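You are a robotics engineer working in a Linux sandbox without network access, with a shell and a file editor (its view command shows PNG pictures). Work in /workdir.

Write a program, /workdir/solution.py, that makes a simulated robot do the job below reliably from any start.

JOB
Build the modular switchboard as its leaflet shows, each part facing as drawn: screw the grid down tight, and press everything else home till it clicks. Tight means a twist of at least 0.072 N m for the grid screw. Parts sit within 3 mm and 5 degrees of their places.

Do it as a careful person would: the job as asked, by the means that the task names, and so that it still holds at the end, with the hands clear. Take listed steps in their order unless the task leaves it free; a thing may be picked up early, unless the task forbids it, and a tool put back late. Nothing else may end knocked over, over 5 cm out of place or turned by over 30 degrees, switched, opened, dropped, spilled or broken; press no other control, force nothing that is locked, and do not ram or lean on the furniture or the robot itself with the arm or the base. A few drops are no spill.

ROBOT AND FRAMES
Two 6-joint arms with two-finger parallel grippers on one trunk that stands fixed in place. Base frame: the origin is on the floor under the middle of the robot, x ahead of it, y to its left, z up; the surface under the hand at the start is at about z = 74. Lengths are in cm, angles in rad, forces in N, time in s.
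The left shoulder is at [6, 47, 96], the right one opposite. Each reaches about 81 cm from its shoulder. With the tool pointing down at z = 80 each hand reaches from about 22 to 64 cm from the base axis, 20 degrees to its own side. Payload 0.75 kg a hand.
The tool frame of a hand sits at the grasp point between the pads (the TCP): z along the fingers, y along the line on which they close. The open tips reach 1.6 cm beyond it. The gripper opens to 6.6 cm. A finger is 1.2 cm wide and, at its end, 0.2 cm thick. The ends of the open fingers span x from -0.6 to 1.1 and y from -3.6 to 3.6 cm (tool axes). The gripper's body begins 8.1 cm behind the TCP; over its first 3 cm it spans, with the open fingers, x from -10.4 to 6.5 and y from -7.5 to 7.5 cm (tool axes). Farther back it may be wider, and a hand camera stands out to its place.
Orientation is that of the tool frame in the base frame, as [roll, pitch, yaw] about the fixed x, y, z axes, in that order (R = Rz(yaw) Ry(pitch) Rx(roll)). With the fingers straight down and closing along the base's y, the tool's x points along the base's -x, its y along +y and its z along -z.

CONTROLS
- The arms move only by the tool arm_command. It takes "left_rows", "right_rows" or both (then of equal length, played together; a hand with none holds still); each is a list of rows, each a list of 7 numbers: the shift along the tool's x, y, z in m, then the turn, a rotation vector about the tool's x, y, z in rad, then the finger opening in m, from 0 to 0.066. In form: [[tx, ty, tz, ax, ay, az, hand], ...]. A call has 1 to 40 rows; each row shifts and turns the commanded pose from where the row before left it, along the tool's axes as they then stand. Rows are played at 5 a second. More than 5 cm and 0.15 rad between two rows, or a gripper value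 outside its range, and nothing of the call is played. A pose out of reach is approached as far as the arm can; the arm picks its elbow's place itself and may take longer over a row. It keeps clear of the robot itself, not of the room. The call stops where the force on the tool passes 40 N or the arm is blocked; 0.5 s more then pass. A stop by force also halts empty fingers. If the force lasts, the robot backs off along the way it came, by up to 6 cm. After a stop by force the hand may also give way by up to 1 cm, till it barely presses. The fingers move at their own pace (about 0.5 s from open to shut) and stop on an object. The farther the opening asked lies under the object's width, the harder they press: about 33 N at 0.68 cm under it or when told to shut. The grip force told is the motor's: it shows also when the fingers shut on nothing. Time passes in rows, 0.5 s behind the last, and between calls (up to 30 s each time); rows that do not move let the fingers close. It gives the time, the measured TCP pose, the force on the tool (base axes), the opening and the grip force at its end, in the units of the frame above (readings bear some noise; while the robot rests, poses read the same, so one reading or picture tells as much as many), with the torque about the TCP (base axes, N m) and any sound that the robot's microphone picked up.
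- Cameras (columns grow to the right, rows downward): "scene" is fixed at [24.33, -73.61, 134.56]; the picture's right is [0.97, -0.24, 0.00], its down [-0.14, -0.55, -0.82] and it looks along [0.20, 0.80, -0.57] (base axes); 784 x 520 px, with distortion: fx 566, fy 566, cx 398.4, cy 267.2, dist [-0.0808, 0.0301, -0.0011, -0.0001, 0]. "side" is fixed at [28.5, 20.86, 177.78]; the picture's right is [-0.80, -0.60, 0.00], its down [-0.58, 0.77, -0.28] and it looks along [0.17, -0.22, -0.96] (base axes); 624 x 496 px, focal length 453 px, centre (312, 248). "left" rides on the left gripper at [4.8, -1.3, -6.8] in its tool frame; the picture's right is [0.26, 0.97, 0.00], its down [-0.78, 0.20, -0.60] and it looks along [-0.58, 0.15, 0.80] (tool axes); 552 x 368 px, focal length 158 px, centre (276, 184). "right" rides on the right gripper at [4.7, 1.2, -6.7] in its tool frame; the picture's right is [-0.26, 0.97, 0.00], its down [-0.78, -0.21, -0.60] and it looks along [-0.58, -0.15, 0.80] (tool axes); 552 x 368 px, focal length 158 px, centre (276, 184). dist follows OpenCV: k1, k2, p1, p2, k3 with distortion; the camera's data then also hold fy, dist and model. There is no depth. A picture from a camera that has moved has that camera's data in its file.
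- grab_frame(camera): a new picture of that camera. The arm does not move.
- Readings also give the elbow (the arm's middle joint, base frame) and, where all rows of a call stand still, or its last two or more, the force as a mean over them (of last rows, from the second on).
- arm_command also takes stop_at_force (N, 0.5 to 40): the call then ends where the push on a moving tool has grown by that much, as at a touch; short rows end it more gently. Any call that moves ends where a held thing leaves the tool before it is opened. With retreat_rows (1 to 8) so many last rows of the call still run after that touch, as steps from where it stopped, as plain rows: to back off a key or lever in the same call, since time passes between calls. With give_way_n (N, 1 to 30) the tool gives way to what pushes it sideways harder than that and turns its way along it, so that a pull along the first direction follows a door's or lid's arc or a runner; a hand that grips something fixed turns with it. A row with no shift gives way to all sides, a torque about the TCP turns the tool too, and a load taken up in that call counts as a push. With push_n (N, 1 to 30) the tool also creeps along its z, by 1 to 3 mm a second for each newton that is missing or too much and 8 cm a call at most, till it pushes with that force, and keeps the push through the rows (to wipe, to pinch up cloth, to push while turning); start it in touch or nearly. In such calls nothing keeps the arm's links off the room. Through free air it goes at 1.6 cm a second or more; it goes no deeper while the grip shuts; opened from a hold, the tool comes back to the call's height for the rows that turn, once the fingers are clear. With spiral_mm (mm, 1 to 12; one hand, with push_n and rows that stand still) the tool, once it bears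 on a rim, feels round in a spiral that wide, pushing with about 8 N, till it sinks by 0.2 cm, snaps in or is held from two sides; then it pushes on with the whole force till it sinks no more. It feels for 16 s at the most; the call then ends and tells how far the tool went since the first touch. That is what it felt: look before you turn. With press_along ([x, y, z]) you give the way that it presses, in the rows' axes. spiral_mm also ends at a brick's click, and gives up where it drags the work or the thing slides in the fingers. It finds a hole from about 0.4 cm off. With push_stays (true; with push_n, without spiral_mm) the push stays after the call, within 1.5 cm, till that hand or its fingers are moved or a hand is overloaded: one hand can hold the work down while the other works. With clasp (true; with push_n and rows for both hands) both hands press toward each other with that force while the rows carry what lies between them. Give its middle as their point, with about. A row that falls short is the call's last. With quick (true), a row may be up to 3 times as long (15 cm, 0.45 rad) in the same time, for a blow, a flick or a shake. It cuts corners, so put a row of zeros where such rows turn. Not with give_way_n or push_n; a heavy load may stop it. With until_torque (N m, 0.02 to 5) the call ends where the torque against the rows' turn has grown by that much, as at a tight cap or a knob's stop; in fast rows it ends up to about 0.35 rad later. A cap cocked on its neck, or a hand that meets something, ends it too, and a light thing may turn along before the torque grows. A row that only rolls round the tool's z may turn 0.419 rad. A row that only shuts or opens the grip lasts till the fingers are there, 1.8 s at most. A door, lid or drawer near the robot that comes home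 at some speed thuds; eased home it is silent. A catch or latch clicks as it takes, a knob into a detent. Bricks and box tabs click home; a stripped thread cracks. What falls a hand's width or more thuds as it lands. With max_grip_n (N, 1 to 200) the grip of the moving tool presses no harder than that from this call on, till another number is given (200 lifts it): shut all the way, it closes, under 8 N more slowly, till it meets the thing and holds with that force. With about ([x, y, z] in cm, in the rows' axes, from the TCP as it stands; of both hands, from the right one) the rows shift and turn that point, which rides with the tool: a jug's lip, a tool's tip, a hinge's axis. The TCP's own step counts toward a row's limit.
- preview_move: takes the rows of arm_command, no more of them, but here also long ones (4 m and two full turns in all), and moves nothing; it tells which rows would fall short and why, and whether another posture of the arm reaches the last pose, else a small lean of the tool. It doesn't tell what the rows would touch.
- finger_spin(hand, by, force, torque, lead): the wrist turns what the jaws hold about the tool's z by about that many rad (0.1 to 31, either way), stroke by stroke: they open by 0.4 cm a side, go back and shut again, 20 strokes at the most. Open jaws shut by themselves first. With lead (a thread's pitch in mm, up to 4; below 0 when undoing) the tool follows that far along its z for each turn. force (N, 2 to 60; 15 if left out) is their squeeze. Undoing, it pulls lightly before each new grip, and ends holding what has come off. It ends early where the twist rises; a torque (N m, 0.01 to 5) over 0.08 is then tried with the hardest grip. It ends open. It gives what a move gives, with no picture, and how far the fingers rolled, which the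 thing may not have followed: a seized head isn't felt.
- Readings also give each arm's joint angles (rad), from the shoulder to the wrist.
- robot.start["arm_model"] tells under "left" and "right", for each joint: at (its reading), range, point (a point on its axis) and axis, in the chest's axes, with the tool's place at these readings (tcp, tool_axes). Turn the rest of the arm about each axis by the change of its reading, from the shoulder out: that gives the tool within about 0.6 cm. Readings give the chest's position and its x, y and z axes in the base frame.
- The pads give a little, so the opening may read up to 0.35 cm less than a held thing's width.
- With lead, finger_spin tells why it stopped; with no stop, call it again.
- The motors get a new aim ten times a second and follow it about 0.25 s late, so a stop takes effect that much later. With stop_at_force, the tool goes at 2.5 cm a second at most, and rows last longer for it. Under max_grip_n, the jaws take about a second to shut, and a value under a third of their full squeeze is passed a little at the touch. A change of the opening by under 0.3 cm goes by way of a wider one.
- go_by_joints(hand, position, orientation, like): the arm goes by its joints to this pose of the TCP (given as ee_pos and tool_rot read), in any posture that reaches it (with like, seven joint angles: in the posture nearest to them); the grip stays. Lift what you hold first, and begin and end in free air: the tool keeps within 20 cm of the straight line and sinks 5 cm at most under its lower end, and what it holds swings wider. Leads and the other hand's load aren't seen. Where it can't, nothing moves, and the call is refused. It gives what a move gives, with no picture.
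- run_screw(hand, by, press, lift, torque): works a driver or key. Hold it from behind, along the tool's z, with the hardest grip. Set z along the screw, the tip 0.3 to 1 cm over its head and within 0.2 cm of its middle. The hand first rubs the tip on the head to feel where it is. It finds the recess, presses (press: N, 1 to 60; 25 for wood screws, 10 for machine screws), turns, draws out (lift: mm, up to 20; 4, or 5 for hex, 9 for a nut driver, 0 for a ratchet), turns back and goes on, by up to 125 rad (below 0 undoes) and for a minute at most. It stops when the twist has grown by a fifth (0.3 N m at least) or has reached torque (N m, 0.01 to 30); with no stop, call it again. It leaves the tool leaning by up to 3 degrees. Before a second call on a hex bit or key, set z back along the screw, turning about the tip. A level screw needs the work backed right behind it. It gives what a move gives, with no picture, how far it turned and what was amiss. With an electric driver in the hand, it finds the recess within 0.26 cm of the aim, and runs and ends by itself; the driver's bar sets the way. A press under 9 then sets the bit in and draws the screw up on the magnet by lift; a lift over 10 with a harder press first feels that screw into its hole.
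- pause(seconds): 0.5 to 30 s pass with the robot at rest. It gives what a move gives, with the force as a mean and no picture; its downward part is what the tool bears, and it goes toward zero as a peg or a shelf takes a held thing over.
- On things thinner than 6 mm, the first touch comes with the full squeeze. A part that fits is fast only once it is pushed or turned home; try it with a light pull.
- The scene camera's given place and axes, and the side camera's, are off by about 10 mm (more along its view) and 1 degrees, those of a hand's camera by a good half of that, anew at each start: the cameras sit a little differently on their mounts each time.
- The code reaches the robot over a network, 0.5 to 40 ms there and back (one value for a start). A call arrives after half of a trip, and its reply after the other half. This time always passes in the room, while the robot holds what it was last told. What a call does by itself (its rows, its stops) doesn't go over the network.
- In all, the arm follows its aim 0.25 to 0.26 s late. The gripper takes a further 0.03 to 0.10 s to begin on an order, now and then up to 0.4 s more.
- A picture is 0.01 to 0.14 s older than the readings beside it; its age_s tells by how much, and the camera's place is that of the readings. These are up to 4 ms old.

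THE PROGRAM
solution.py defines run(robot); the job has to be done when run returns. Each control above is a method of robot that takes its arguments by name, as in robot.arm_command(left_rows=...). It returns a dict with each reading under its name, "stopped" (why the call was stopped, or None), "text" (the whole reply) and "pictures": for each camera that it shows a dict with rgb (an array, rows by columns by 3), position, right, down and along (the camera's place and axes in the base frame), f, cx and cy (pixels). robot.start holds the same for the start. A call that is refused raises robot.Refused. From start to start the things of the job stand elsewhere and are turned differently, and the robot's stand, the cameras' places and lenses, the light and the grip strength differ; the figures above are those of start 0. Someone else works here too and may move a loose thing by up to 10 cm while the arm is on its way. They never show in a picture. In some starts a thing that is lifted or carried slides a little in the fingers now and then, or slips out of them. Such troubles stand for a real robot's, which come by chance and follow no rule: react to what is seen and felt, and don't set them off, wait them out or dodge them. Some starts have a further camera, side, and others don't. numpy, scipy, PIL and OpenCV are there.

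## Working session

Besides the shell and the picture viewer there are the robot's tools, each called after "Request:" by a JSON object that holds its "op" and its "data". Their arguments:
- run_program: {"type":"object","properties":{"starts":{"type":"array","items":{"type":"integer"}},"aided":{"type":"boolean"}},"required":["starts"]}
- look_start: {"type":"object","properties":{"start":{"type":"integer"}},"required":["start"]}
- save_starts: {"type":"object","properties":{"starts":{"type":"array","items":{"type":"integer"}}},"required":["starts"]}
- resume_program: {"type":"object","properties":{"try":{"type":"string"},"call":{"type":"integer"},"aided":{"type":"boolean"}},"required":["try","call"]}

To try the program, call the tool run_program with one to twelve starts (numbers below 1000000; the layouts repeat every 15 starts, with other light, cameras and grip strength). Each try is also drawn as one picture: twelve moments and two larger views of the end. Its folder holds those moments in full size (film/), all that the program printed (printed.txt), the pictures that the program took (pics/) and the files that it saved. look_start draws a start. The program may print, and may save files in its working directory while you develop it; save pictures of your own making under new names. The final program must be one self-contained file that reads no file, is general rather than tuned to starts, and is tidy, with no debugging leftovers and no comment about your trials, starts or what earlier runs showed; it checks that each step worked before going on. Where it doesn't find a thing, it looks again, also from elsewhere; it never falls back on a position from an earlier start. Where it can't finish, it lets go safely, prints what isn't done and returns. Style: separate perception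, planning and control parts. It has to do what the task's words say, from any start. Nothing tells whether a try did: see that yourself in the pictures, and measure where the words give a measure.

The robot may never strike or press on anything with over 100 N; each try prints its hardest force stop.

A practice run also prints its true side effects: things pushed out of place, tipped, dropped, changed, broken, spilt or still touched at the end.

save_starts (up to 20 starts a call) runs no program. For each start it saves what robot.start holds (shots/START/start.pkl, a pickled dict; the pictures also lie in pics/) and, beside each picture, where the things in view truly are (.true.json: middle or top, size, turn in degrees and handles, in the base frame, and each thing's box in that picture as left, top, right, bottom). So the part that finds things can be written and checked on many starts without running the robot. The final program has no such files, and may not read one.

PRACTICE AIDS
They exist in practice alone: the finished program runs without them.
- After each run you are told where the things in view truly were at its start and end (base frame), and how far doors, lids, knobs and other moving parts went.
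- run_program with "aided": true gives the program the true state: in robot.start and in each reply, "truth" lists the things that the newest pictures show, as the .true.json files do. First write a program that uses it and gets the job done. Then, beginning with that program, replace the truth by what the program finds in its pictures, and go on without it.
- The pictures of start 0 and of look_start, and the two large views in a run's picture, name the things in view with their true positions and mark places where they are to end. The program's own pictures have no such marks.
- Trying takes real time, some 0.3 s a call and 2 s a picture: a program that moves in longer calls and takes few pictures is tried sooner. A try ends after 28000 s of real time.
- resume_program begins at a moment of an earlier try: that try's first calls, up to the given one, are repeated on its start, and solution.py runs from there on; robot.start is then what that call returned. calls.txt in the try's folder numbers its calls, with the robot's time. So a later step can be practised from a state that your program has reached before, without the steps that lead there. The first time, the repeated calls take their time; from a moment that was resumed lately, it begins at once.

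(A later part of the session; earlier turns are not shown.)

```bash
cd /workdir && sed -n 800,1070p src/f_job.py
```

```text
                arm.grip(SCREW_OPENING)
                return self.lift(2.5)
        self.unseat(seat, seat.part.pose)

    def fasten(self, seat):
        if seat.kind.plate:
            self.shuffle_in(seat)
        if seat.force:
            self.snap_home(seat)
        if seat.kind is SCREW:
            self.run_down(seat)

    def install(self, seat):
        if seat.part is None:
            self.bring(seat)
        self.fasten(seat)
        seat.done = True

    def feel_down(self, place):
        """Lowers a load that hangs in the fingers in an unknown way till it touches the mat, and leaves it there."""
        arm = self.arm
        tool = place @ inverse(arm.load.pose)
        self.travel(within_reach(arm, shift(z=min(arm.load.shape.radius, 14)) @ tool))
        drop = -arm.tool[2, :3] * (apply(arm.tool, FINGERTIP)[2] - apply(place, arm.load.shape.corners())[:, 2].min() - 0.5)
        arm.play([np.r_[drop / 30, 0, 0, 0]] * 30, stop_at_force=12)
        self.loose.append(self.let_go(place))
        self.lose(self.loose[-1])


class Driving:
    """One hand turns a screw with the upright screwdriver while the other one's camera guides its tip."""

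    HOVER, PRESS = 0.8, -0.7  # the heights over the head at which the tip is aimed

    def __init__(self, workplace, seat):
        self.workplace, self.screw = workplace, seat.part
        self.arm, self.watcher = workplace.arms
        self.head = apply(seat.pose, SCREW.shape.high * Z)
        self.views = []  # the watcher's poses, each with a picture without the screwdriver

    def pose(self, heading, rise):
        return driving_pose(self.arm, self.arm.load.pose, self.head + rise * Z, heading)

    def picture_from(self, view):
        if length(difference(view, self.watcher.tool)) > 0.5:
            self.workplace.travel(view)
        return self.workplace.sight_box(self.screw)[0]

    def post_watcher(self):
        """Holds the screwdriver high over the screw while the watcher finds its places and sees the bare head."""
        workplace, arm = self.workplace, self.arm
        arm.move_joints(arm.calibration.joints(self.pose(0.6 * SWING[0], 11)))
        workplace.arm, workplace.keep_out = self.watcher, driving_room(arm, self.head)
        self.watcher.grip(0.5)
        views = plan_watching(self.watcher, self.watcher.picture(), self.head, [*workplace.things(), Thing(CLUTTER)])
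        self.views = [(view, self.picture_from(view)) for view in views]
        fit = locate([picture for _, picture in self.views], self.screw, spread(0.06, 0.06, 0.1, *[1e-3] * 3), (3, 2))
        self.head = apply(fit.pose, SCREW.shape.high * Z)
        say('head', self.head, fit.found, fit.sought, [np.round(p.eye - self.head) for _, p in self.views])  #dbg

    def aim(self, heading, rise):
        """Brings the tip over the head by sight. Gives the hold with which the arm has to reckon at this heading."""
        arm = self.arm
        for _ in range(8):
            goal = self.pose(heading, rise)
            arm.go(goal, 0.3)
            for _ in range(2):
                arm.settle(goal)
            self.views.reverse()
            sights = [(self.picture_from(view), background, arm.tool @ arm.load.pose) for view, background in self.views]
            expected = arm.tool @ arm.load.pose  #dbg
            seen = locate_driver(sights, 0.8 + 0.75 * rise)
            snap('obs', self.workplace, expected)  #dbg
            if seen is None:
                say('no tip')  #dbg
                rise = 2 * self.HOVER
                continue
            say('tip', heading, rise, dd(difference(seen, expected)), seen[:3, 3] - self.head, trace_blade.seen[1], self.workplace.fit.found, self.workplace.fit.sought)  #dbg
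            arm.load.pose = inverse(arm.tool) @ seen
            if rise == self.HOVER and length(seen[:2, 3] - self.head[:2]) < 0.5 and tilt_of(seen) < 0.03:
                return arm.load.pose
            rise = max(rise / 2, self.HOVER)
        raise Failure("the screwdriver's tip does not come over the screw")

    def swing(self, headings, rise, holds):
        """Swings the hand round the tip. Gives the twist that the arm reads at the end."""
        arm, poses = self.arm, []
        for heading in headings:
            share = (heading - SWING[0]) / (SWING[-1] - SWING[0])
            arm.load.pose = nudged(holds[0], share * difference(holds[-1], holds[0]))
            poses.append(self.pose(heading, rise))
        arm.follow(poses)
        return arm.twist_about(self.head)

    def stroke(self, holds, friction):
        """Sets the tip into the recess and turns in small steps till the screw is tight. Gives the twist at the end."""
        arm, width = self.arm, self.arm.width
        for _ in range(3):
            arm.settle(self.pose(SWING[0], 0.3))
            if length((arm.tool @ arm.load.pose)[:2, 3] - self.head[:2]) < 0.06:
                break
        arm.go(self.pose(SWING[0], self.PRESS), 0.04)
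        twists = [0, 0]
        for heading, free in zip(SWING[1:], friction):
            twists = [*twists[-2:], self.swing([heading], self.PRESS, holds) - free]
            say('  turn', heading, np.array(twists), (arm.tool @ arm.load.pose)[:3, 3] - self.head, arm.width, arm.force[2], screws_truth(self.workplace, True))  #dbg
            if np.mean(twists) > TIGHT or arm.width < width - 0.05:
                break
        slips = arm.width < width - 0.05
        twist = np.mean(twists[1:] if slips else twists)
        self.swing([min(heading + 0.03, SWING[0])], self.PRESS, holds)
        arm.go(shift(z=self.HOVER + 0.4) @ arm.tool, 0.06)
        if slips and twist < TIGHT:
            raise Failure("the screwdriver slips in the fingers")
        self.swing(SWING[SWING >= heading][::-1], self.HOVER, holds)
        return twist

    def tighten(self):
        """Gives the twist that the screw has taken, over what the arm's friction shows in a swing through the air."""
        self.post_watcher()
        first = self.aim(SWING[0], 3.2)
        friction = [self.swing([heading], self.HOVER, [first]) for heading in SWING[1:]]
        say('friction', np.array(friction))  #dbg
        friction = np.polyval(np.polyfit(SWING[1:], friction, 4), SWING[1:])
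        last = self.aim(SWING[-1], self.HOVER)
        self.swing(SWING[::-1], self.HOVER, [first, last])
        drift = None
        for _ in range(10):
            first = self.aim(SWING[0], self.HOVER)
            drift = difference(last, first) if drift is None else drift
            twist = self.stroke([first, nudged(first, drift)], friction)
            if twist > TIGHT:
                return twist
        raise Failure("the screw does not get tight")


class Job(Builder):
    """Goes through the leaflet's steps, and tries again where one of them fails."""

    def __init__(self, robot):
        super().__init__(robot)
        self.progress = 0

    def steps(self):
        """What is to be done, in words and as functions."""
        steps, screws = [("find the parts", self.survey)], [seat for seat in self.seats if seat.kind is SCREW]
        for seat in self.seats:
            steps.append((f"fit the {seat.kind.name}", functools.partial(self.install, seat)))
            if seat is screws[-1]:
                steps.append(("centre the grid", self.centre_grid))
                steps += [("tighten a grid screw", functools.partial(self.tighten, screw)) for screw in screws]
                steps.append(("put the screwdriver back", self.return_driver))
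        return steps

    def take_driver(self, holds):
        """Takes the screwdriver in the best of these holds. Tells whether any of them is possible."""
        driver, = self.supply(DRIVER)
        carry = plan_handling(self.arms[0], driver.pose, holds, self.things(driver))
        if np.isfinite(carry.cost):
            say('PLAN driver', carry.cost, driver.pose[:3, 3], carry.held[:3, 2:].T, carry.arm.calibration.joints(carry.goal @ carry.take))  #dbg
            driver.pose = carry.goal
            self.take(driver, carry)
        return np.isfinite(carry.cost)

    def raise_driver(self):
        """Takes the screwdriver across the fingers, by way of the empty rack where it lies far off, and stands it up."""
        arm = self.use(self.arms[0])
        if not arm.load and not self.take_driver(WORKING_HOLDS):
            if self.take_driver(FAR_HOLDS):
                self.set_down(*plan_laying(arm, [DRIVER_RELAY], self.things()))
            if not self.take_driver(WORKING_HOLDS):
                raise Failure("the hand cannot take the screwdriver where it lies")
        if arm.linkage.posture > 0:
            self.travel(arm.calibration.tool(arm.station(1.1)))
            arm.move_joints(arm.station(-0.6))
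        else:
            arm.go(within_reach(arm, shift(z=4) @ arm.tool), 0.4)

    def level_driver(self):
        """Sends the watching hand away and bends the other one's wrist down again."""
        arm = self.arms[0]
        if self.keep_out or arm.q[4] < 0.2:
            self.use(arm)
            self.keep_out = []
            if arm.q[4] < -0.4:
                self.lift(3)
            arm.move_joints(arm.station(-0.6))
            arm.move_joints(arm.station(1.1))

    def tighten(self, seat):
        self.raise_driver()
        print(f"A grid screw took a twist of {Driving(self, seat).tighten():.2f} N m.")

    def return_driver(self):
        """Lays the screwdriver back into its rest; by way of the empty rack, for another hold, where that is far off."""
        arm = self.arms[0]
        self.level_driver()
        for _ in range(3):
            if arm.load:
                self.check_hold(arm.picture())
                self.set_down(*plan_laying(arm, [self.driver_home, DRIVER_RELAY], self.things()))
                self.confirm(self.loose[-1], arm.picture())
            driver, = self.supply(DRIVER)
            if length(apply(driver.pose, [0 * Z, HANDLE * Z]) - apply(self.driver_home, [0 * Z, HANDLE * Z])).max() < 2.5:
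                return self.sight_grid()
            carry = plan_handling(arm, shift(z=0.35) @ self.driver_home, FAR_HOLDS, self.things(driver))
            if np.isinf(carry.cost) or not (self.take_driver([carry.held]) or self.take_driver(FAR_HOLDS)):
                break
        raise Failure("the screwdriver does not get back into its rest")

    def recover(self):
        """Frees the working hand after a step has failed."""
        for arm in self.arms:
            if arm.opening == 0:
                arm.grip(0 if arm.load else arm.width + 0.6)
            if arm.load and arm.width < EMPTY:
                self.lost.append(Part(arm.load.kind, arm.wake @ arm.load.pose))
                arm.load = None
        self.level_driver()
        arm = self.arm
        if arm and not arm.load:
            self.lift(np.clip(8 - apply(arm.tool, FINGERTIP)[2], 0, 4))
        if arm and arm.load:
            if arm.load.kind is DRIVER:
                place, fall = plan_laying(arm, [self.driver_home, DRIVER_RELAY], self.things())
            else:
                place, fall = plan_set_down(arm, self.things()), 0
            try:
                self.set_down(place, fall)
            except Failure:
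                if not arm.load or arm.width < EMPTY:
                    raise
                self.feel_down(place)

    def persist(self, step, attempts=8):
        for attempt in range(attempts):
            try:
                if attempt:
                    self.recover()
                return step()
            except Failure as failure:
                say('FAILURE', failure)  #dbg
                if attempt == attempts - 1:
                    raise

    def build(self):
        for _, step in self.steps():  #final
        for _, step in self.steps()[self.progress:]:  #dbg
            if not checkpoint(self): self.progress += 1; continue  #dbg
            self.persist(step)
            self.progress += 1

    def withdraw(self):
        """Puts down whatever is still held and takes the hand out of the way."""
        for step in (self.recover, self.recover, lambda: self.travel(self.arm.rest)) if self.arm else ():
            with contextlib.suppress(Failure):
                step()


def run(robot):
    job = Job(robot)  #final
    job = restored(robot) or Job(robot)  #dbg
    try:
        job.build()
        print("The switchboard is built.")
    except Failure as failure:
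        print(f"Stopped because {failure}. Not done: " + ", ".join(name for name, _ in job.steps()[job.progress:]))
    job.withdraw()
```

```bash
cd /workdir && cat dev/sum.sh dev/l.sh; for s in 75 83 81 88; do echo "== $s"; grep -n -E "FAILURE|lost " runs/067_start$s/say.txt | cut -c1-150; done; for s in 78 79 89 86 85 82 77 87; do echo "== $s"; grep -n -E "FAILURE" runs/067_start$s/say.txt | cut -c1-150; done; ls -l --time-style=full-iso runs/067_start*/say.txt | awk '{print $7, $9}'; nproc
```

```text
r=${1:-$(ls /workdir/runs | tail -1 | cut -c1-3)}
for d in /workdir/runs/${r}_*; do echo "== $(basename $d) $(grep SEAT $d/say.txt | awk '{printf "%s@%d ",$3,$NF}')"; grep -E "${2:-FAILURE|END|Error|heard: [^s]|left the|REFUSED|blocked}" $d/say.txt | cut -c1-${3:-170}; done
# sh dev/l.sh RUN from to [width]
awk -F'[][]' -v a=$2 -v b=$3 '$2>=a && $2<=b' /workdir/runs/$1/say.txt | grep -v " look " | sed 's/ \[[^]]*\] y[-0-9.]* t[0-9.]* hold/ hold/' | cut -c1-${4:-170}
== 75
109:[267] FAILURE the arm was stopped on its way
124:[300] FAILURE the arm was stopped on its way
126:[306] lost regulator knob [ 5.91 -14.33 -0.01] y0.0 t0.2
543:[1508] FAILURE the white rocker switch has shifted in the fingers
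558:[1560] FAILURE the white rocker switch has shifted in the fingers
576:[1613] FAILURE the white rocker switch has shifted in the fingers
580:[1627] lost white rocker switch [-9.1 24.75 1.11] y180.0 t90.0
581:[1627] FAILURE the white rocker switch is not where it was
== 83
64:[138] FAILURE the white rocker switch or a part beside it lies otherwise than it seemed
69:[145] FAILURE the white rocker switch or a part beside it lies otherwise than it seemed
381:[1088] FAILURE the screwdriver's tip does not come over the screw
497:[1385] FAILURE the fingers missed the screwdriver
503:[1399] FAILURE the fingers missed the screwdriver
601:[1631] FAILURE the amber indicator does not go into its seat
682:[1832] FAILURE the white rocker switch or a part beside it lies otherwise than it seemed
== 81
91:[209] FAILURE the green earth bar has shifted in the fingers
171:[451] lost white rocker switch [-6.5 -15.21 0.02] y156.6 t0.1
222:[577] lost grid screw [10.25 22.07 2.39] y-10.0 t80.0
223:[577] FAILURE no hand can take the grid screw where it lies
249:[639] lost grid screw [12.75 22.03 1.64] y10.0 t70.0
250:[639] FAILURE no hand can take the grid screw where it lies
331:[861] lost grid screw [14.06 -18.39 1.65] y-170.0 t90.0
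332:[861] FAILURE the grid screw is not where it was
392:[1007] lost grid screw [17.65 -6.92 -0.53] y-160.0 t30.0
393:[1007] FAILURE the grid screw is not where it was
== 88
75:[168] FAILURE the arm was stopped on its way
88:[199] lost blue neutral bar [12. -20.74 0.17] y0.2 t0.3
89:[199] FAILURE something keeps the hand from the blue neutral bar
100:[221] lost blue neutral bar [12.07 -20.83 0.11] y0.3 t0.2
101:[221] FAILURE the blue neutral bar is not where it was
207:[512] FAILURE the grid screw has shifted in the fingers
211:[530] lost grid screw [-10.6 8.5 0. ] y0.0 t0.0
212:[530] FAILURE the grid screw is not where it was
229:[573] lost grid screw [-3.1 25. 0. ] y0.0 t0.0
230:[573] FAILURE the grid screw is not where it was
487:[1243] FAILURE the white rocker switch has shifted in the fingers
495:[1268] LAST FAILURE the white rocker switch has shifted in the fingers
== 78
549:[1412] FAILURE the arm was stopped on its way
== 79
== 89
564:[1401] FAILURE something keeps the hand from the white rocker switch
== 86
109:[267] FAILURE the green earth bar does not sit in the fingers
114:[281] FAILURE the green earth bar is not where it was
512:[1268] FAILURE the white rocker switch or a part beside it lies otherwise than it seemed
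== 85
157:[399] FAILURE the grid screw or a part beside it lies otherwise than it seemed
519:[1397] FAILURE the white rocker switch does not go into its seat
== 82
== 77
== 87
28:[90] FAILURE there is no free way for the arm
541:[1421] FAILURE the cream blank has shifted in the fingers
05:37:26.298688678 runs/067_start75/say.txt
05:21:35.777353132 runs/067_start77/say.txt
05:16:50.855298826 runs/067_start78/say.txt
05:14:51.103293775 runs/067_start79/say.txt
05:32:00.087337176 runs/067_start81/say.txt
05:21:14.211309934 runs/067_start82/say.txt
05:41:34.804400273 runs/067_start83/say.txt
05:24:56.443319307 runs/067_start85/say.txt
05:26:22.531322938 runs/067_start86/say.txt
05:23:50.503316526 runs/067_start87/say.txt
05:15:47.126790448 runs/067_start88/say.txt
05:20:35.743308311 runs/067_start89/say.txt
2
```

```bash
cd /workdir && for s in 75 83 78 86; do echo "== $s"; grep SEAT runs/067_start$s/say.txt | awk '{printf "%s%s ",$1,$3}'; echo; done; sh dev/l.sh 067_start75 245 320 200
```

```text
== 75
[0]0 [135]1 [254]2 [382]3 [465]4 [633]5 [796]6 [901]7 [1056]8 [1178]9 [1222]10 [1299]11 [1359]12 [1427]13 [1695]14 [1730]15 [1757]16 [1793]17 [1836]18 [1896]19 [1932]20 
== 83
[0]0 [135]1 [208]2 [246]3 [301]4 [473]5 [650]6 [811]7 [936]8 [1313]9 [1431]10 [1747]11 [1802]12 [1875]13 [1958]14 [1995]15 [2049]16 [2105]17 [2141]18 [2186]19 
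== 78
[0]0 [135]1 [173]2 [210]3 [274]4 [426]5 [579]6 [616]7 [799]8 [927]9 [973]10 [1034]11 [1093]12 [1122]13 [1154]14 [1181]15 [1216]16 [1257]17 [1296]18 [1348]19 [1395]20 [1477]21 
== 86
[0]0 [135]1 [254]2 [354]3 [389]4 [517]5 [679]6 [840]7 [1060]8 [1138]9 [1160]10 [1227]11 [1262]12 [1319]13 [1352]14 [1409]15 [1442]16 [1476]17 [1540]18 [1602]19 [1651]20 [1698]21 
[247] align 1.22 0.02 <1 0 -10|-0.5 -0.0 -0.1> box 181 196 hold 99 108 <0 0 1|-0.1 -0.2 -0.2> 0.35
[248] lower 0.47 <-2 -1 43|0.3 -0.1 -0.2> [1.7 0.9 0.2]
[249] lower 0.1 <0 -2 20|0.1 0.2 -0.2> [-9.4 -8.6 1.5]
[250] lower 0.05 <11 5 18|0.0 -0.4 -0.0> [-7.6 -6.3 2.8]
[251] ! w 0.68 heard: snap
[251] push <6 3 -10|0.2 0.1 0.0> [1.8 1.3 1. ]
[254] offset [(100, 101), (100, 101), (70, 111)] <0 -1 2|0.1 -0.1 0.0>
[254] SEAT 2 fit the green earth bar call 253 t 495.7
[254] PLAN green earth bar [14.1 -18.22 0.09] y92.0 t0.1 right 8.19 True tool [11.87 -18.3 2.06] y2.0 t18.1 [-3. -2.23 2.74] y90.0 t18.0
[257] confirm green earth bar 1.14 <-9 -1 -0|0.1 -0.0 0.0> 0.0
[261] confirm green earth bar 1.08 <2 -2 2|0.2 -0.0 -0.2> 0.0
[263] at <-9 0 -5|-0.0 0.1 0.1> [-7.8 -5.8 1.8]
[266] held 90 100 <-3 1 -0|-0.1 0.0 -0.2> w 1.7
[267] ! w 0.0 stopped in row 8 (right hand): the held thing left the tool
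[267] FAILURE the arm was stopped on its way
[288] identify green earth bar [12.77 -17.88 0.07] y94.5 t0.1 [(1.02, '[12.75 -17.93 0.14] y94.3 t0.2'), (1.01, '[12.75 -17.92 0.11] y-85.7 t0.2')]
[288] found green earth bar [12.75 -17.93 0.14] y94.3 t0.2 0.0
[288] PLAN green earth bar [12.75 -17.93 0.14] y94.3 t0.2 right 5.64 True tool [10.52 -18.09 2.11] y4.2 t18.2 [-3. -2.23 2.74] y90.0 t18.0
[291] confirm green earth bar 1.14 <-5 5 -0|0.1 0.1 0.1> 0.0
[294] confirm green earth bar 1.03 <4 3 3|0.2 -0.1 -0.0> 0.0
[296] at <-4 9 -2|0.2 0.0 0.0> [-10.4 -6.1 1.6]
[299] held 92 100 <1 -1 3|-0.1 0.5 0.2> w 1.7
[300] ! w 0.0 stopped in row 14 (right hand): the held thing left the tool
[300] FAILURE the arm was stopped on its way
[306] lost regulator knob [ 5.91 -14.33 -0.01] y0.0 t0.2
```

```bash
cd /workdir && cat src/e_control.py
```

```text
# ======================================================================================
# Control
# ======================================================================================


def camera_pose(shot):
    pose = shift(*shot["position"])
    pose[:3, :3] = Rotation.from_matrix(np.array([shot["right"], shot["down"], shot["along"]]).T).as_matrix()
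    return pose


class Arm:
    """Moves one arm in the work frame, and makes up for the sag and the friction of its soft joints."""

    SAG = np.array([0, -11.2, -7.6, -7, -2.4, 0]) / 1000
    FRICTION = np.array([2, 4.5, 4, 3.3, 3.4, 3.2]) / 1000
    LOAD_FRICTION = np.array([0, 5.7, 4, 0, 2, 0]) / 1000
    STIFFNESS = np.array([4, 4, 4, 1, 4, 1]) * 10_000  # in N cm for each rad

    def __init__(self, robot, side, on_reply):
        self.robot, self.side, self.on_reply = robot, side, on_reply
        self.linkage = Linkage(robot.start, side)
        self.read(robot.start)
        mount = inverse(self.linkage.pose(self.q)) @ camera_pose(robot.start["pictures"][side])
        self.calibration = Calibration(self.linkage, mount)
        self.aim = self.q  # what the motors were last told; None where the robot has changed that by itself
        self.way = self.q[None]  # the joint angles along its latest move
        self.trim = np.zeros(6)
        self.opening = WIDEST
        self.load = None  # what the hand holds, placed in the tool's frame
        self.holds = []  # the poses in which to expect it there
        self.purchase = None  # the pose in which it was meant to be held

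    def read(self, reply):
        pose = shift(*reply[self.side + "_ee_pos"])
        pose[:3, :3] = Rotation.from_euler("xyz", reply[self.side + "_tool_rot"]).as_matrix()
        self.linkage.posture = -1 if reply[self.side + "_joint angles"][5] < 0 else 1
        self.q = self.linkage.joints(pose)
        self.width = reply[self.side + "_width"]
        self.force, self.torque = (np.array(reply[self.side + name]) for name in ("_contact_force", "_ft_torque"))
        self.stopped = reply.get("stopped")
        self.reply = reply  #dbg

    @property
    def tool(self):
        return self.calibration.tool(self.q)

    @property
    def wake(self):
        """The tool's pose a moment before it came to rest."""
        return self.calibration.tool(self.way[max(length(self.way - self.q).argmin() - 2, 0)])

    @property
    def rest(self):
        """A pose on the arm's own side, out of the other arm's way."""
        return self.calibration.base @ shift(*self.linkage.shoulder + [29, 0, 10]) @ FINGERS_DOWN

    def station(self, bend):
        """Joint angles with room for the wrist to bend up or down like this, on the way from the shoulder to the box."""
        outward = -apply(self.calibration.base, self.linkage.shoulder)
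        return np.array([self.linkage.sense * np.arctan2(outward[1], outward[0]), 0, 2.06, 0, bend, 0])

    @property
    def slide(self):
        """How far the load has slid out from between the pads."""
        return (apply(inverse(self.load.pose), PAD) - apply(inverse(self.purchase), PAD))[2]

    def twist_about(self, point):
        """The torque on the tool about the upright through the point, in N m."""
        return (self.torque + np.cross(self.tool[:3, 3] - point, self.force) / 100)[2]

    def body(self):
        """Points on the hand and on what it holds, with their margins."""
        points, margins = hand_points(max(self.width, self.opening), self.calibration.mount)
        if self.load:
            held = apply(self.load.pose, self.load.shape.surface())
            points, margins = np.r_[points, held], np.r_[margins, np.zeros(len(held))]
        return points, margins

    def aims(self, joints):
        """The aims that draw the joints through these angles; the first one only takes up the slack."""
        at, aims = self.q, []
        for q in joints:
            levers = self.linkage.weight_levers(q)
            pull = np.clip((q - at) / 0.001, -1, 1)
            lead = self.trim + self.SAG * levers + pull * (self.FRICTION + self.LOAD_FRICTION * abs(levers))
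            aims += [q + lead] if aims else [at + lead, q + lead]
            at = np.where(abs(pull) < 1, at, q)
        return aims

    def play(self, steps, **options):
        """Sends rows for these steps in the tool's axes."""
        rows = [[*np.round(np.divide(step, [100, 100, 100, 1, 1, 1]), 7).tolist(), self.opening / 100] for step in steps]
        for first in range(0, len(rows), 40):
            try:
                self.on_reply(self.robot.arm_command(**{self.side + "_rows": rows[first:first + 40]}, **options))
            except self.robot.Refused as refusal:
                self.aim = None
                raise Failure("the robot refused a move") from refusal
            if self.stopped:
                self.aim = None
                return

    def follow(self, tools):
        """Runs through the tool poses, one in each row."""
        self.follow_joints(self.calibration.joints(np.array(tools)))

    def follow_joints(self, joints):
        self.way = np.array([self.q, *joints])
        self.steer(self.aims(joints))

    def steer(self, aims):
        """Gives the motors these aims, one in each row."""
        if self.aim is None:
            self.settle(self.tool, learn=False)
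        steps = []
        for before, after in itertools.pairwise(map(self.linkage.pose, [self.aim, *aims])):
            step = difference(inverse(before) @ after, shift())
            count = int(max(length(step[:3]) / 4.9, length(step[3:]) / 0.149)) + 1
            steps += [np.r_[apply(turn(-step[3:] * i / count), step[:3]), step[3:]] / count for i in range(count)]
        self.aim = aims[-1]
        self.play(steps)
        if self.stopped:
            raise Failure("the arm was stopped on its way")

    def settle(self, goal, learn=True):
        """Goes the last millimetres to a pose, by an aim that does not build on earlier ones."""
        aim = self.aims([self.calibration.joints(goal)])[-1]
        pose = self.linkage.pose(aim)
        try:
            self.on_reply(self.robot.go_by_joints(hand=self.side, position=pose[:3, 3].tolist(),
                                                  orientation=Rotation.from_matrix(pose[:3, :3]).as_euler("xyz").tolist(),
                                                  like=np.insert(aim, 2, 0).tolist()))
            self.aim = self.q if self.stopped else aim
        except self.robot.Refused:
            self.aim = self.q if self.aim is None else self.aim
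            self.follow([goal])
        if learn and length(goal[:3, 3] - self.tool[:3, 3]) < 0.4:
            self.trim = np.clip(self.trim + 0.15 * (self.calibration.joints(goal) - self.q), -0.008, 0.008)

    def insist(self, goal):
        """Settles at a pose; where the tool stops short of it, it is aimed past it."""
        self.settle(goal)
        aim = goal
        for _ in range(2):
            if 0.15 < length(goal[:3, 3] - self.tool[:3, 3]) < 0.7:
                aim = nudged(aim, 0.7 * difference(goal, self.tool))
                self.settle(aim, learn=False)

    def go(self, goal, pace=1.0):
        self.follow(sweep(self, self.tool, goal, pace))

    def travel(self, goal, things):
        self.follow(route(self, goal, things))
        self.settle(goal)

    def move_joints(self, goal):
        """Turns all joints evenly to these angles."""
        self.follow_joints(np.linspace(self.q, goal, int(abs(goal - self.q).max() / 0.09) + 2)[1:])

    def grip(self, opening, rows=3, **options):
        self.opening = float(np.clip(opening, 0, WIDEST))
        self.play(np.zeros((rows, 6)), **options)

    def push(self, goal, force):
        """Presses down towards a pose, and lets up. Each joint is aimed ahead by what it yields, so nothing is dragged."""
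        pose, motion = self.linkage.motion(self.q)
        bend = force * (lever(pose[:3, :3] @ PAD) @ motion)[2] / self.STIFFNESS
        self.steer(self.aims([self.calibration.joints(goal)])[-1] - np.outer([0, 0, 0.25, 0.5, 0.75, 1, 1, 1, 1, 0.5, 0], bend))

    def roll(self, angle, rate=0.4, **options):
        """Turns the last joint alone."""
        if self.aim is None:
            self.settle(self.tool, learn=False)
        count = int(abs(angle) / rate) + 1
        self.aim = self.aim + self.linkage.sense * angle * np.eye(6)[5]
        self.play([np.eye(6)[5] * angle / count] * count, **options)

    def picture(self):
        shot = self.robot.grab_frame(camera=self.side)["pictures"][self.side]
        return Picture(shot, self.q, self.width, self.calibration.mount, self.calibration.camera(self.q)[0])
```

```bash
cd /workdir && cat src/d_planning.py
```

```text
# ======================================================================================
# Planning
# ======================================================================================

LEANS = lattice(*[np.linspace(-40, 40, 9) * DEG] * 2, [0])
ATTITUDES = np.array([turn(lean) @ turn(roll * Z) @ FINGERS_DOWN for lean in LEANS[length(LEANS) < 43 * DEG]
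                      for roll in np.arange(-180, 180, 20) * DEG])
FINGER_GAP, SEAT_GAP = 0.9, 0.25  # how much wider than a part the fingers open: on the bench, and in the box
# Manners of taking a part: how far the fingers are skewed and leant against it, which closing undoes, and their gap.
SQUARE = (0, 0, FINGER_GAP)
AWKWARD = [SQUARE, *lattice(np.array([-45, -30, -15, 15, 30, 45]) * DEG, [0], [FINGER_GAP]),
           *lattice([0], np.arange(-20, 21, 10) * DEG, [0.4])]
STEEPEST = 56 * DEG  # how far the fingers may lean from straight down
RELAY_COST, SKEW_COST = 5, 12
CRAMPED = 14  # the cost from which on it may pay to move other parts out of the way first
STROKE = 5.2  # how far the wrist turns a screw in one go
SWING = np.linspace(0.84, -0.84, 22)  # the headings through which a level hand turns the upright screwdriver
DRIVER_RELAY = shift(*RACK_PLACES[0] + np.array([0, 1.6, -0.6])) @ turn(-94.6 * DEG * X) @ shift(z=-HANDLE)


class Failure(Exception):
    """A step did not work."""


def strain(arm, tools, reserve=1.0):
    """How hard it is for the arm to work finely at these tool poses; infinite where it has not that much in reserve."""
    linkage, q = arm.linkage, arm.calibration.joints(tools)
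    spare = (np.minimum(q - linkage.low, linkage.high - q) / [0.1, 0.04, 0.1, 0.1, 0.06, 0.15]).min(-1)
    bend = np.minimum(q[..., 2], (q + arm.calibration.error(q))[..., 2]) - linkage.crank
    stretch = 1 / np.sin(np.maximum(bend, 0.1) / 2)
    cost = 0.5 * np.maximum(stretch - 2, 0) ** 2 + np.maximum(2 - spare, 0) ** 2
    spare = np.min([spare, bend / 0.3, linkage.posture * q[..., 4] / 0.3, (2.2 - abs(q[..., 3])) / 0.6], 0)
    return np.where(spare > reserve, cost, np.inf)


def clearance(body, tools, things):
    """For each tool pose, the least room between the body (points with their margins) and the things."""
    points, margins = body
    if tools[..., 0, 0].size * len(points) > 40_000:
        return np.concatenate([clearance(body, half, things) for half in np.array_split(tools, 2)])
    placed = points @ np.swapaxes(tools[..., :3, :3], -1, -2) + tools[..., None, :3, 3]
    room = np.full(placed.shape[:-1], 5.0)
    for thing in things:
        local = apply(inverse(thing.pose), placed)
        near = ((local > thing.shape.low - 4) & (local < thing.shape.high + 4)).all(-1)
        room[near] = np.minimum(room[near], thing.shape.distance(local[near]))
    return (room - margins).min(-1)


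def within_reach(arm, tool, pivot=np.zeros(3)):
    """The tool pose, leant towards the shoulder about a point of its frame as far as it takes for the arm to reach it."""
    shoulder = apply(arm.calibration.base, arm.linkage.shoulder)
    for _ in range(45):
        if length(tool[:3, 3] - tool[:3, 2] * arm.linkage.hand - shoulder) < arm.linkage.span - 1.2:
            break
        lean = DEG * unit(np.cross(shoulder - tool[:3, 3], tool[:3, 2]))
        tool = nudged(tool @ shift(*pivot), np.r_[0, 0, 0, lean]) @ shift(*-pivot)
    return tool


def backed_off(tools, distance):
    """The tool poses drawn back upwards, square to the line on which the fingers close."""
    closing, result = tools[..., :3, 1], tools.copy()
    result[..., :3, 3] += distance * unit(Z - closing * closing[..., 2:])
    return result


def sweep(arm, start, goal, pace=1.0):
    """Tool poses, a row apart, along a straight line; the last joint turns evenly, within its range."""
    rolls = arm.calibration.joints(np.array([start, goal]))[:, 5]
    swing = unit(np.cross(start[:3, 2], goal[:3, 2])) * np.arccos(np.clip(start[:3, 2] @ goal[:3, 2], -1, 1))
    way = goal[:3, 3] - start[:3, 3]
    count = int(max(length(way) / 3.5, (np.ptp(rolls) + length(swing) + length(way[:2]) / 50) / 0.13) / pace) + 1
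    poses = []
    for fraction in np.arange(1, count) / count:
        pose = within_reach(arm, nudged(start, fraction * np.r_[way, swing]))
        roll = rolls[0] + fraction * (rolls[1] - rolls[0]) - arm.calibration.joints(pose)[5]
        poses.append(pose @ turn(arm.linkage.sense * roll * Z))
    return poses + [goal]


def route(arm, goal, things):
    """The lowest free way to the goal: straight up, across, and straight down."""
    start, body = arm.tool, arm.body()
    tips = [pose[2, 3] for pose in (start, goal)]
    best, least = None, np.inf
    retreats = np.array([(0, 0), (-5, 0), (0, 5), (-10, 0), (-3, 10)]) * [1, np.sign(arm.linkage.shoulder[1])]
    for retreat, rise in itertools.product(retreats, (0, 1.5, 3, 4.5, 6, 8, 10, 13, 16)):
        ends = [within_reach(arm, shift(z=max(min(tips) + rise - pose[2, 3], 0)) @ pose) for pose in (start, goal)]
        stops = [ends[0], *(within_reach(arm, shift(*retreat) @ end) for end in ends if retreat.any()), ends[1]]
        across = [pose for a, b in itertools.pairwise(stops) for pose in sweep(arm, a, b)]
        if np.isinf(strain(arm, np.array(across))).any():
            continue
        room = clearance(body, np.array([ends[0], *across]), things)
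        risk = (np.maximum(1.8 - room, 0) ** 3).sum()
        if room.min() > -0.6 and risk < 0.9 * least:
            best, least = sweep(arm, start, ends[0], 0.6) + across + sweep(arm, ends[1], goal, 0.5), risk
        if least == 0:
            break
    if best is None:
        raise Failure("there is no free way for the arm")
    return best


def viewpoints(arm, target, distance, things, glance=0.0):
    """Free tool poses from which the hand camera has the target in the open part of its picture, a glance aside."""
    eye = arm.calibration.mount[:3, 3]
    tools, outward = ATTITUDES.copy(), unit(eye * [1, 1, 0])
    tools[:, :3, 3] = target - tools[:, :3, :3] @ (eye + distance * apply(turn(glance * outward), unit(Z - 0.2 * outward)))
    tools = tools[strain(arm, tools) < 2]
    return tools[clearance(arm.body(), tools, things) > 2]


def plan_backdrop(arm, tool, things):
    """The tool pose, shifted no farther than it takes for the camera to see the load against the bare mat."""
    shifts = lattice(np.arange(-14, 9, 1.5), np.arange(-21, 22, 1.5), [0, 2, 4])
    tools = np.array([shift(*step) @ tool for step in shifts[np.argsort(length(shifts))]])
    tips, ray = (tools @ arm.load.pose)[:, :3, 3], tool[:3, :3] @ (arm.load.pose - arm.calibration.mount)[:3, 3]
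    shares = np.linspace(0.4, 1, 7)[:, None]
    behind = tips - shares[..., None] * tips[:, 2:] * ray / ray[2]
    room = np.min([thing.distance(behind) / shares for thing in things if thing.shape is not BENCH], (0, 1))
    room = np.minimum(room, np.minimum(behind[-1, :, 0] - MAT_X[0], MAT_Y[1] - abs(behind[-1, :, 1])))
    tools = tools[(room > 2.2) & (strain(arm, tools) < strain(arm, tool) + 3)][:150]
    return next((free for free in tools if clearance(arm.body(), free[None], things) > 1.5), tool)


def search_pattern(near):
    """Points to look at, each with the camera's distance: three rounds over the bench, outwards from a point."""
    views = []
    for distance, offset in ((17, 0), (14, 4), (21, -3)):
        targets = lattice(np.array([-10, 2, 13]) + offset / 2, np.arange(-36, 37, 9) + offset)
        for x, y in [near[:2]] * 3 + sorted(targets, key=lambda target: length(target - near[:2])):
            views.append((np.array([x, y, BOX_TOP if abs(x) < BOX_X and abs(y) < BOX_Y else 2]), distance))
    return views


@functools.cache
def grasps(kind):
    """Tool poses in the part's frame that hold it, the part's width between the pads, and what speaks against each."""
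    tools, widths, costs = [], [], []
    for (point, line, width), half, pitch in itertools.product(kind.grips, (0, np.pi), np.arange(-180, 180, 6) * DEG):
        across = shift(*point) @ turn(unit(np.cross(X, line)) * np.arccos(line[0])) @ turn((half + np.pi / 2) * Z)
        steep = kind is SCREW and abs(np.sin(pitch)) > 0.6
        for setback in (0, 0.28 * np.sign(pitch))[:1 + steep]:  # keeps the tips off the mat where a screw lies
            tools.append(across @ shift(setback) @ turn(pitch * Y) @ FINGERS_DOWN @ shift(*-PAD))
            widths.append(width)
            unusual, shaft_hidden = point[2] != kind.grips[0][0][2], kind is SCREW and tools[-1][2, 0] > -0.15
            wobbly = 6 * (width < 0.8) + 3 * (kind in MODULES and width < 3)
            costs.append(8 * unusual + 12 * (setback != 0) + 1.5 * shaft_hidden + wobbly)
    return np.array(tools), np.array(widths), np.array(costs)


def posture_cost(arm, tools):
    tilt = np.arccos(np.clip(-tools[..., 2, 2], -1, 1))
    camera_high = np.maximum(tools[..., 2, 0], 0)
    cost = strain(arm, tools) + (tilt / (30 * DEG)) ** 2 + (tools[..., 2, 1] / 0.15) ** 2 + 2 * camera_high
    return np.where((tilt < STEEPEST) & (abs(tools[..., 2, 1]) < 0.4), cost, np.inf)


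def crowding_cost(arm, tools, opening, things):
    """The cost of the hand's nearness to things while it comes down to the tool poses."""
    opening, descent = min(opening, WIDEST), np.array([backed_off(tools, rise) for rise in (0, 1, 2.5, 4.5)])
    body = hand_points(opening, arm.calibration.mount)
    exposed = [thing for thing in things if isinstance(thing, Part) and thing.exposed]
    room = np.min([clearance(body, poses, [thing for thing in things if thing not in exposed]) for poses in descent], 0)
    costs = np.where(room > -0.1, (np.maximum(0.6 - room, 0) / 0.33) ** 2, np.inf)
    for part in exposed:
        near = np.flatnonzero(np.isfinite(costs) & (length(tools[:, :3, 3] - part.pose[:3, 3]) < 20))
        if len(near):
            poses = descent[:3, near]
            rim = (apply(part.pose, part.shape.edges[:, 0]) - poses[..., None, :3, 3]) @ poses[..., :3, :3]
            room = np.minimum([clearance(body, at, [part]) for at in poses], finger_distance(rim, opening).min(-1)).min(0)
            wanted = 1.4 if part.pose[0, 3] < MAT_X[0] + 2 else 0.85
            costs[near] += np.where(room > 0, (np.maximum(wanted - room, 0) / 0.3) ** 2, np.inf)
    return costs


def grasp_costs(arm, tools, openings, things):
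    """What it costs to have the hand at each of the tool poses, with the fingers that far open."""
    costs = posture_cost(arm, tools)
    for opening in set(openings):
        chosen = (costs < 30) & (openings == opening)
        costs[chosen] += crowding_cost(arm, tools[chosen], opening, things)
    return np.where((costs < 30) & (openings < WIDEST), costs, np.inf)


def askew(tools, widths, skew, lean, gap):
    """The grasps skewed about the upright through their pads and leant sideways, and the openings that they need."""
    turned, sideways = tools.copy(), unit(np.cross(tools[:, :3, 1], Z))
    turned[:, :3, :3] = Rotation.from_rotvec(skew * Z + lean * sideways).as_matrix() @ tools[:, :3, :3]
    turned[:, :3, 3] += (tools[:, :3, :3] - turned[:, :3, :3]) @ PAD
    return turned, (widths + 2.3 * abs(np.sin(skew))) / np.cos(skew) + 0.5 * abs(lean) + gap


@dataclass
class Carry:
    """One way to take a part and to put it somewhere else."""
    cost: float = np.inf
    arm: object = None
    take: np.ndarray = None  # the tool in the part's frame as the fingers close
    opening: float = 0.0
    held: np.ndarray = None  # the part in the tool's frame once they have closed
    width: float = 0.0
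    goal: np.ndarray = None
    final: bool = True  # whether the goal is the part's seat, and not a place to change the grasp
    then: object = None  # the carry that is to follow

    def ends(self, pose):
        """The tool's poses wherever it takes or leaves a part that starts from this pose."""
        return [pose @ self.take, self.goal @ inverse(self.held), *(self.then.ends(self.goal) if self.then else ())]


def cheapest(carries):
    return min(carries, key=lambda carry: carry.cost, default=Carry())


def plan_takes(arms, kind, pose, things, manners=(SQUARE,)):
    """For each arm its best grasps of a part: their numbers, and for each the cost, the tool's pose and the opening."""
    tools, widths, drawbacks = grasps(kind)
    takes, openings = map(np.array, zip(*(askew(pose @ tools, widths, *manner) for manner in manners)))
    options = []
    for arm in arms:
        costs = np.array([grasp_costs(arm, *each, things) for each in zip(takes, openings)])
        costs += SKEW_COST * length(np.subtract(manners, manners[0]))[:, None] + drawbacks
        usable = np.argsort(costs.min(0))[:min(np.isfinite(costs.min(0)).sum(), 150)]
        best = costs.argmin(0)[usable], usable
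        options += [(arm, usable, costs[best], takes[best], openings[best])] if len(usable) else []
    return options


def plan_direct(arms, kind, pose, goals, things, gap=FINGER_GAP, options=None):
    """The best way to move a part to one of the goals in a single grasp, which opens by the gap there."""
    tools, widths, _ = grasps(kind)
    options, carries = plan_takes(arms, kind, pose, things) if options is None else options, []
    for (arm, usable, costs, takes, openings), goal in itertools.product(options, goals):
        total = costs + 1.5 * grasp_costs(arm, goal @ tools[usable], widths[usable] + gap, things)
        i, grasp = total.argmin(), usable[total.argmin()]
        carries.append(Carry(total[i], arm, inverse(pose) @ takes[i], openings[i], inverse(tools[grasp]), widths[grasp], goal))
    return cheapest(carries)


def free_places(kind, rests, things):
    """Poses on the mat, in these ways of resting, where the part has room all round; for a plate, the empty racks."""
    if kind.plate:
        places = np.array([shift(*place) @ t for place in RACK_PLACES for t in kind.turns(2)])
        return places[clearance((kind.shape.surface() * 0.9, 0), shift(z=0.3) @ places, things) > 0.1]
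    spots = [shift(*spot) for spot in lattice(np.arange(-10.6, 18, 1.5), np.arange(-38, 38, 1.5), [0])]
    yaws = kind.turns(1 if kind.symmetry == ROUND and len(rests) == 1 else 12)
    places = (np.array(spots)[:, None] @ np.array([yaw @ rest for yaw in yaws for rest in rests])).reshape(-1, 4, 4)
    corners = kind.shape.corners() @ np.swapaxes(places[:, :3, :3], 1, 2) + places[:, None, :3, 3]
    places = places[((corners[..., 0] > MAT_X[0]) & (abs(corners[..., 1]) < MAT_Y[1])).all(1)]
    places = np.random.default_rng(0).permutation(places)[:12_000]
    others = [thing for thing in things if thing.shape is not BENCH]
    for points, rise in ((kind.shape.corners(), 0), (kind.shape.surface(), 0), (kind.shape.surface(), 1.5)):
        places = places[clearance((points, 0), shift(z=rise) @ places, others) > 1.0]
    return places


def plan_relay(arms, part, places, things, goals=(), manners=(SQUARE,)):
    """A carry to one of the places; where goals are given, to one from which a second carry leads to them."""
    tools, options = grasps(part.kind)[0], plan_takes(arms, part.kind, part.pose, things, manners)

    def ease(ends):
        costs = np.full(len(places), np.inf)
        for arm, usable, there, *_ in ends:
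            place, grasp = np.nonzero(places[:, 2, :3] @ tools[usable, :3, 2].T < -np.cos(STEEPEST))
            np.minimum.at(costs, place, there[grasp] + posture_cost(arm, places[place] @ tools[usable[grasp]]))
        return costs

    def toppling(poses):
        return (part.kind is SCREW) * (10 + np.maximum(MAT_X[0] + 5 - poses[..., 0, 3], 0))

    rough = ease(options) + toppling(places)
    if goals:
        seating = [(0, 0, SEAT_GAP)]
        rough += ease(sum((plan_takes(arms, part.kind, goal, things, seating) for goal in goals[:2]), []))
    best, tried = Carry(), 0
    while rough.min(initial=np.inf) < best.cost - 1 and tried < (10 if best.arm else 60):
        place, tried = places[rough.argmin()], tried + 1
        rough += 1.5 * (length(places[:, :3, 3] - place[:3, 3]) < 2) * (places[:, :3, 0] @ place[:3, 0] > 0.8)
        first = plan_direct(arms, part.kind, part.pose, [place], things, options=options)
        first.cost += toppling(place)
        if goals:
            first.then = plan_direct(arms, part.kind, place, goals, things, SEAT_GAP)
            first.cost += first.then.cost
        best = cheapest([best, first])
    return replace(best, cost=best.cost + RELAY_COST, final=False)


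def plan_towards(arms, parts, seat_pose, things):
    """Of these like parts the one that is the easiest to bring to the seat, and its next carry."""
    kind = parts[0].kind
    goals = [seat_pose @ t for t in kind.turns(kind.symmetry)]

    def direct(part, around):
        facing_shows = tilt_of(part.pose) < 0.5 or kind.symmetry == kind.outlines
        return plan_direct(arms, kind, part.pose, goals, around, SEAT_GAP) if facing_shows else Carry()

    def relay(part, around):
        return plan_relay(arms, part, free_places(kind, [shift()], around), around, goals)

    def fetch(part, around):
        """Stands up what has fallen, and brings nearer what no hand can take squarely."""
        if tilt_of(part.pose) > 0.1 or np.isinf(plan_direct(arms, kind, part.pose, [part.pose], around).cost):
            return plan_relay(arms, part, free_places(kind, [shift()], around), around, manners=AWKWARD)
        return Carry()

    def roll_over(part, around):
        """Lays what has fallen on its side, at a place where another grasp can stand it up."""
        if tilt_of(part.pose) > 0.6 and not kind.plate:
            sides = [rest @ t for rest in lying_poses(kind) if tilt_of(rest) < 2 for t in kind.turns(2)]
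            upright = [shift(-4, 0, 10) @ t for t in kind.turns(4)]
            return plan_relay(arms, part, free_places(kind, sides, around), around, upright, AWKWARD)
        return Carry()

    best = parts[0], Carry()
    ways = (0, direct), (RELAY_COST + 4, relay), (99, fetch), (99, roll_over)
    for (good_enough, way), part in itertools.product(ways, parts):
        if best[1].cost > good_enough:
            carry = way(part, [thing for thing in things if thing is not part])
            best = min(best, (part, carry), key=lambda plan: plan[1].cost)
    return best


def plan_carry(arms, parts, seat_pose, things, loose):
    """The next part to take, and its carry: one of these like parts, or a loose one that is in the hand's way."""
    best = plan_towards(arms, parts, seat_pose, things)
    if best[1].cost < CRAMPED:
        return best
    movable = [other for other in loose if other not in parts and other.exposed]
    part, carry = plan_towards(arms, parts, seat_pose, [thing for thing in things if thing not in movable])
    if carry.cost + CRAMPED < best[1].cost + RELAY_COST:
        ends = np.array(carry.ends(part.pose))
        kept_free = [Thing(Shape(solids=block(9, 5, -12, 2, -2)), end) for end in ends]
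        nuisance = {other: crowding_cost(carry.arm, ends, carry.opening, [other]).max()
                    + 99 * (clearance((part.shape.surface(), 0), carry.goal, [other]) < 1) for other in movable}
        for other in sorted((other for other in movable if nuisance[other] > 2), key=nuisance.get, reverse=True):
            around = [thing for thing in things if thing is not other]
            aside = plan_relay(arms, other, free_places(other.kind, [shift()], around + kept_free), around)
            if aside.cost + 4 < best[1].cost:
                return other, aside
    return best


def plan_set_down(arm, things):
    """A free place near the hand where it can stand or lay down what it holds."""
    kind = arm.load.kind
    lying = [rest @ t for rest in lying_poses(kind) for t in kind.turns(kind.outlines)]
    for rests in ([shift()], lying):
        places = free_places(kind, rests, things)
        tools = places @ inverse(arm.load.pose)
        costs = posture_cost(arm, tools) + 0.05 * length(tools[:, :3, 3] - arm.tool[:3, 3])
        near = np.argsort(costs)[:200]
        costs = costs[near] + crowding_cost(arm, tools[near], arm.width + FINGER_GAP, things)
        if np.isfinite(costs).any():
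            return places[near[costs.argmin()]]
    raise Failure(f"there is no place to put the {kind.name} down")


def plan_press(arms, part, point, things):
    """The arm, the opening and the tool's pose with which the fingertips touch the part on both sides of the point."""
    tools, widths, _ = grasps(part.kind)
    tools, openings = part.pose @ tools, (0.78 if part.kind is FAN else 0.5) * widths
    lowest = FINGERTIP - np.clip(5 * tools[:, 2, :1], -0.48, 0.48) * X
    tools[:, :3, 3] = point - (tools[:, :3, :3] @ lowest[..., None])[..., 0]
    costs = np.array([grasp_costs(arm, shift(z=0.2) @ tools, openings, things) for arm in arms])
    if np.isinf(costs.min()):
        raise Failure(f"no hand can press on the {part.kind.name}")
    arm, best = np.unravel_index(costs.argmin(), costs.shape)
    return arms[arm], openings[best], tools[best]


def plan_turning(arms, point):
    """The arm that can best spin its upright tool over the point, and the tool's pose at the start of a stroke."""
    options = []
    for arm in arms:
        tool = within_reach(arm, shift(*point) @ FINGERS_DOWN @ shift(z=-FINGERTIP[2]))
        tool = shift(*point - apply(tool, FINGERTIP * Z)) @ tool
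        tool = tool @ turn(-arm.linkage.sense * arm.calibration.joints(tool)[5] * Z)
        options.append((strain(arm, tool) + 100 * tilt_of(tool @ FINGERS_DOWN), arm, tool @ turn(-STROKE / 2 * Z)))
    cost, arm, tool = min(options, key=lambda option: option[0])
    if np.isinf(cost):
        raise Failure("no hand can stand upright over the screw")
    return arm, tool


def handle_holds(stations, pitches, depths):
    """Poses of the screwdriver across the fingers, with its tip on the camera's side and pitched forward."""
    return [shift(*FINGERTIP - depth * Z) @ turn(-(90 + pitch) * DEG * Y) @ shift(z=-station)
            for station, pitch, depth in lattice(stations, pitches, depths)]


WORKING_HOLDS = handle_holds([HANDLE], [0, 5], [1.25, 1.1, 0.95, 0.8])
FAR_HOLDS = handle_holds([HANDLE, HANDLE + 0.5, HANDLE + 3.7, HANDLE + 4], [0, 10, 20, 25, 30, 35], [1.05, 0.85, 0.7, 0.55])


def plan_handling(arm, pose, holds, things):
    """The best of these holds for a screwdriver that lies at the pose. The goal is that pose, spun to suit the hand."""
    spun, opening, carries = pose @ np.array(DRIVER.turns(120)), 2 * DRIVER.shape.high[0] + FINGER_GAP, []
    for hold in holds:
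        tools, fingertip = spun @ inverse(hold), apply(inverse(hold), FINGERTIP)
        costs = strain(arm, tools) + 10 * (1 + tools[:, 2, 2]) - 16 * length(fingertip[:2]) + 2 * abs(fingertip[2] - HANDLE)
        usable = np.flatnonzero((costs < 20) & (tools[:, 2, 2] < -0.6))
        if len(usable):
            costs = costs[usable] + crowding_cost(arm, tools[usable], opening, things)
            carries.append(Carry(costs.min(), arm, inverse(hold), opening, hold, 2.7, spun[usable[costs.argmin()]]))
    return cheapest(carries)


def plan_laying(arm, places, things):
    """The first of these places at which the hand can let go of the screwdriver, and how high above it."""
    for place, rise in itertools.product(places, (0.35, 0.6)):
        carry = plan_handling(arm, shift(z=rise) @ place, [arm.load.pose], things)
        if np.isfinite(carry.cost):
            return shift(z=-rise) @ carry.goal, rise
    raise Failure("there is no place to put the screwdriver down")


def driving_pose(arm, hold, tip, heading):
    """The tool's pose that has the screwdriver upright on its tip, swung by the heading out of the arm's plane."""
    outward, fingers = tip - apply(arm.calibration.base, arm.linkage.shoulder), hold[2, :3]
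    yaw = np.arctan2(outward[1], outward[0]) - np.arctan2(fingers[1], fingers[0]) + heading
    return shift(*tip) @ turn(yaw * Z) @ inverse(hold)


def driving_room(arm, head):
    """The room that the screwdriver and the hand take up while they work over a screw's head."""
    hand = Shape(solids=span((-24, 3.5), (-5.8, 5.8), (-32, -3)) + span((0, 6.6), (-3, 3), (-10, -6)))
    return [Thing(Shape(solids=drum(0.5, 0, 10) + drum(2, 10, 35)), shift(*head)),
            *(Thing(hand, driving_pose(arm, arm.load.pose, head, heading)) for heading in SWING[::7])]


def plan_watching(arm, picture, point, things):
    """The two tool poses from which the camera that took the picture best tells where a blade stands over the point."""
    tools, blade = np.empty((0, 4, 4)), point + np.array([*ring(0.7, 0), *ring(1.5, 3), *ring(1, 6.5)])
    for distance, glance in lattice([12, 14, 16, 19, 22, 26], [0, -0.4, 0.4, -0.7, 0.7]):
        if len(tools) < 600:
            more = viewpoints(arm, point + 2.5 * Z, distance, things, glance)
            cameras = more @ arm.calibration.mount
            shown = picture.shows(apply(picture.camera, (blade - cameras[:, None, :3, 3]) @ cameras[:, :3, :3])).all(1)
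            steep = unit(cameras[:, :3, 3] - point)[:, 2] > 0.4
            tools = np.concatenate([tools, more[shown & steep & (arm.calibration.joints(more)[:, 4] > 0.5)]])
    rays = (tools @ arm.calibration.mount)[:, :3, 3] - point
    blur = length(rays) / np.sqrt(length(unit(rays)[:, :2]))
    joints = arm.calibration.joints(tools)
    costs = np.hypot(blur[:, None], blur) / (length(np.cross(unit(rays)[:, None], unit(rays))) + 1e-6)
    costs *= 1 + 0.06 * length(joints[:, None] - joints)
    if costs.min(initial=np.inf) > 200:
        raise Failure("the other hand cannot watch the screw")
    return [tools[i] for i in np.unravel_index(costs.argmin(), costs.shape)]
```

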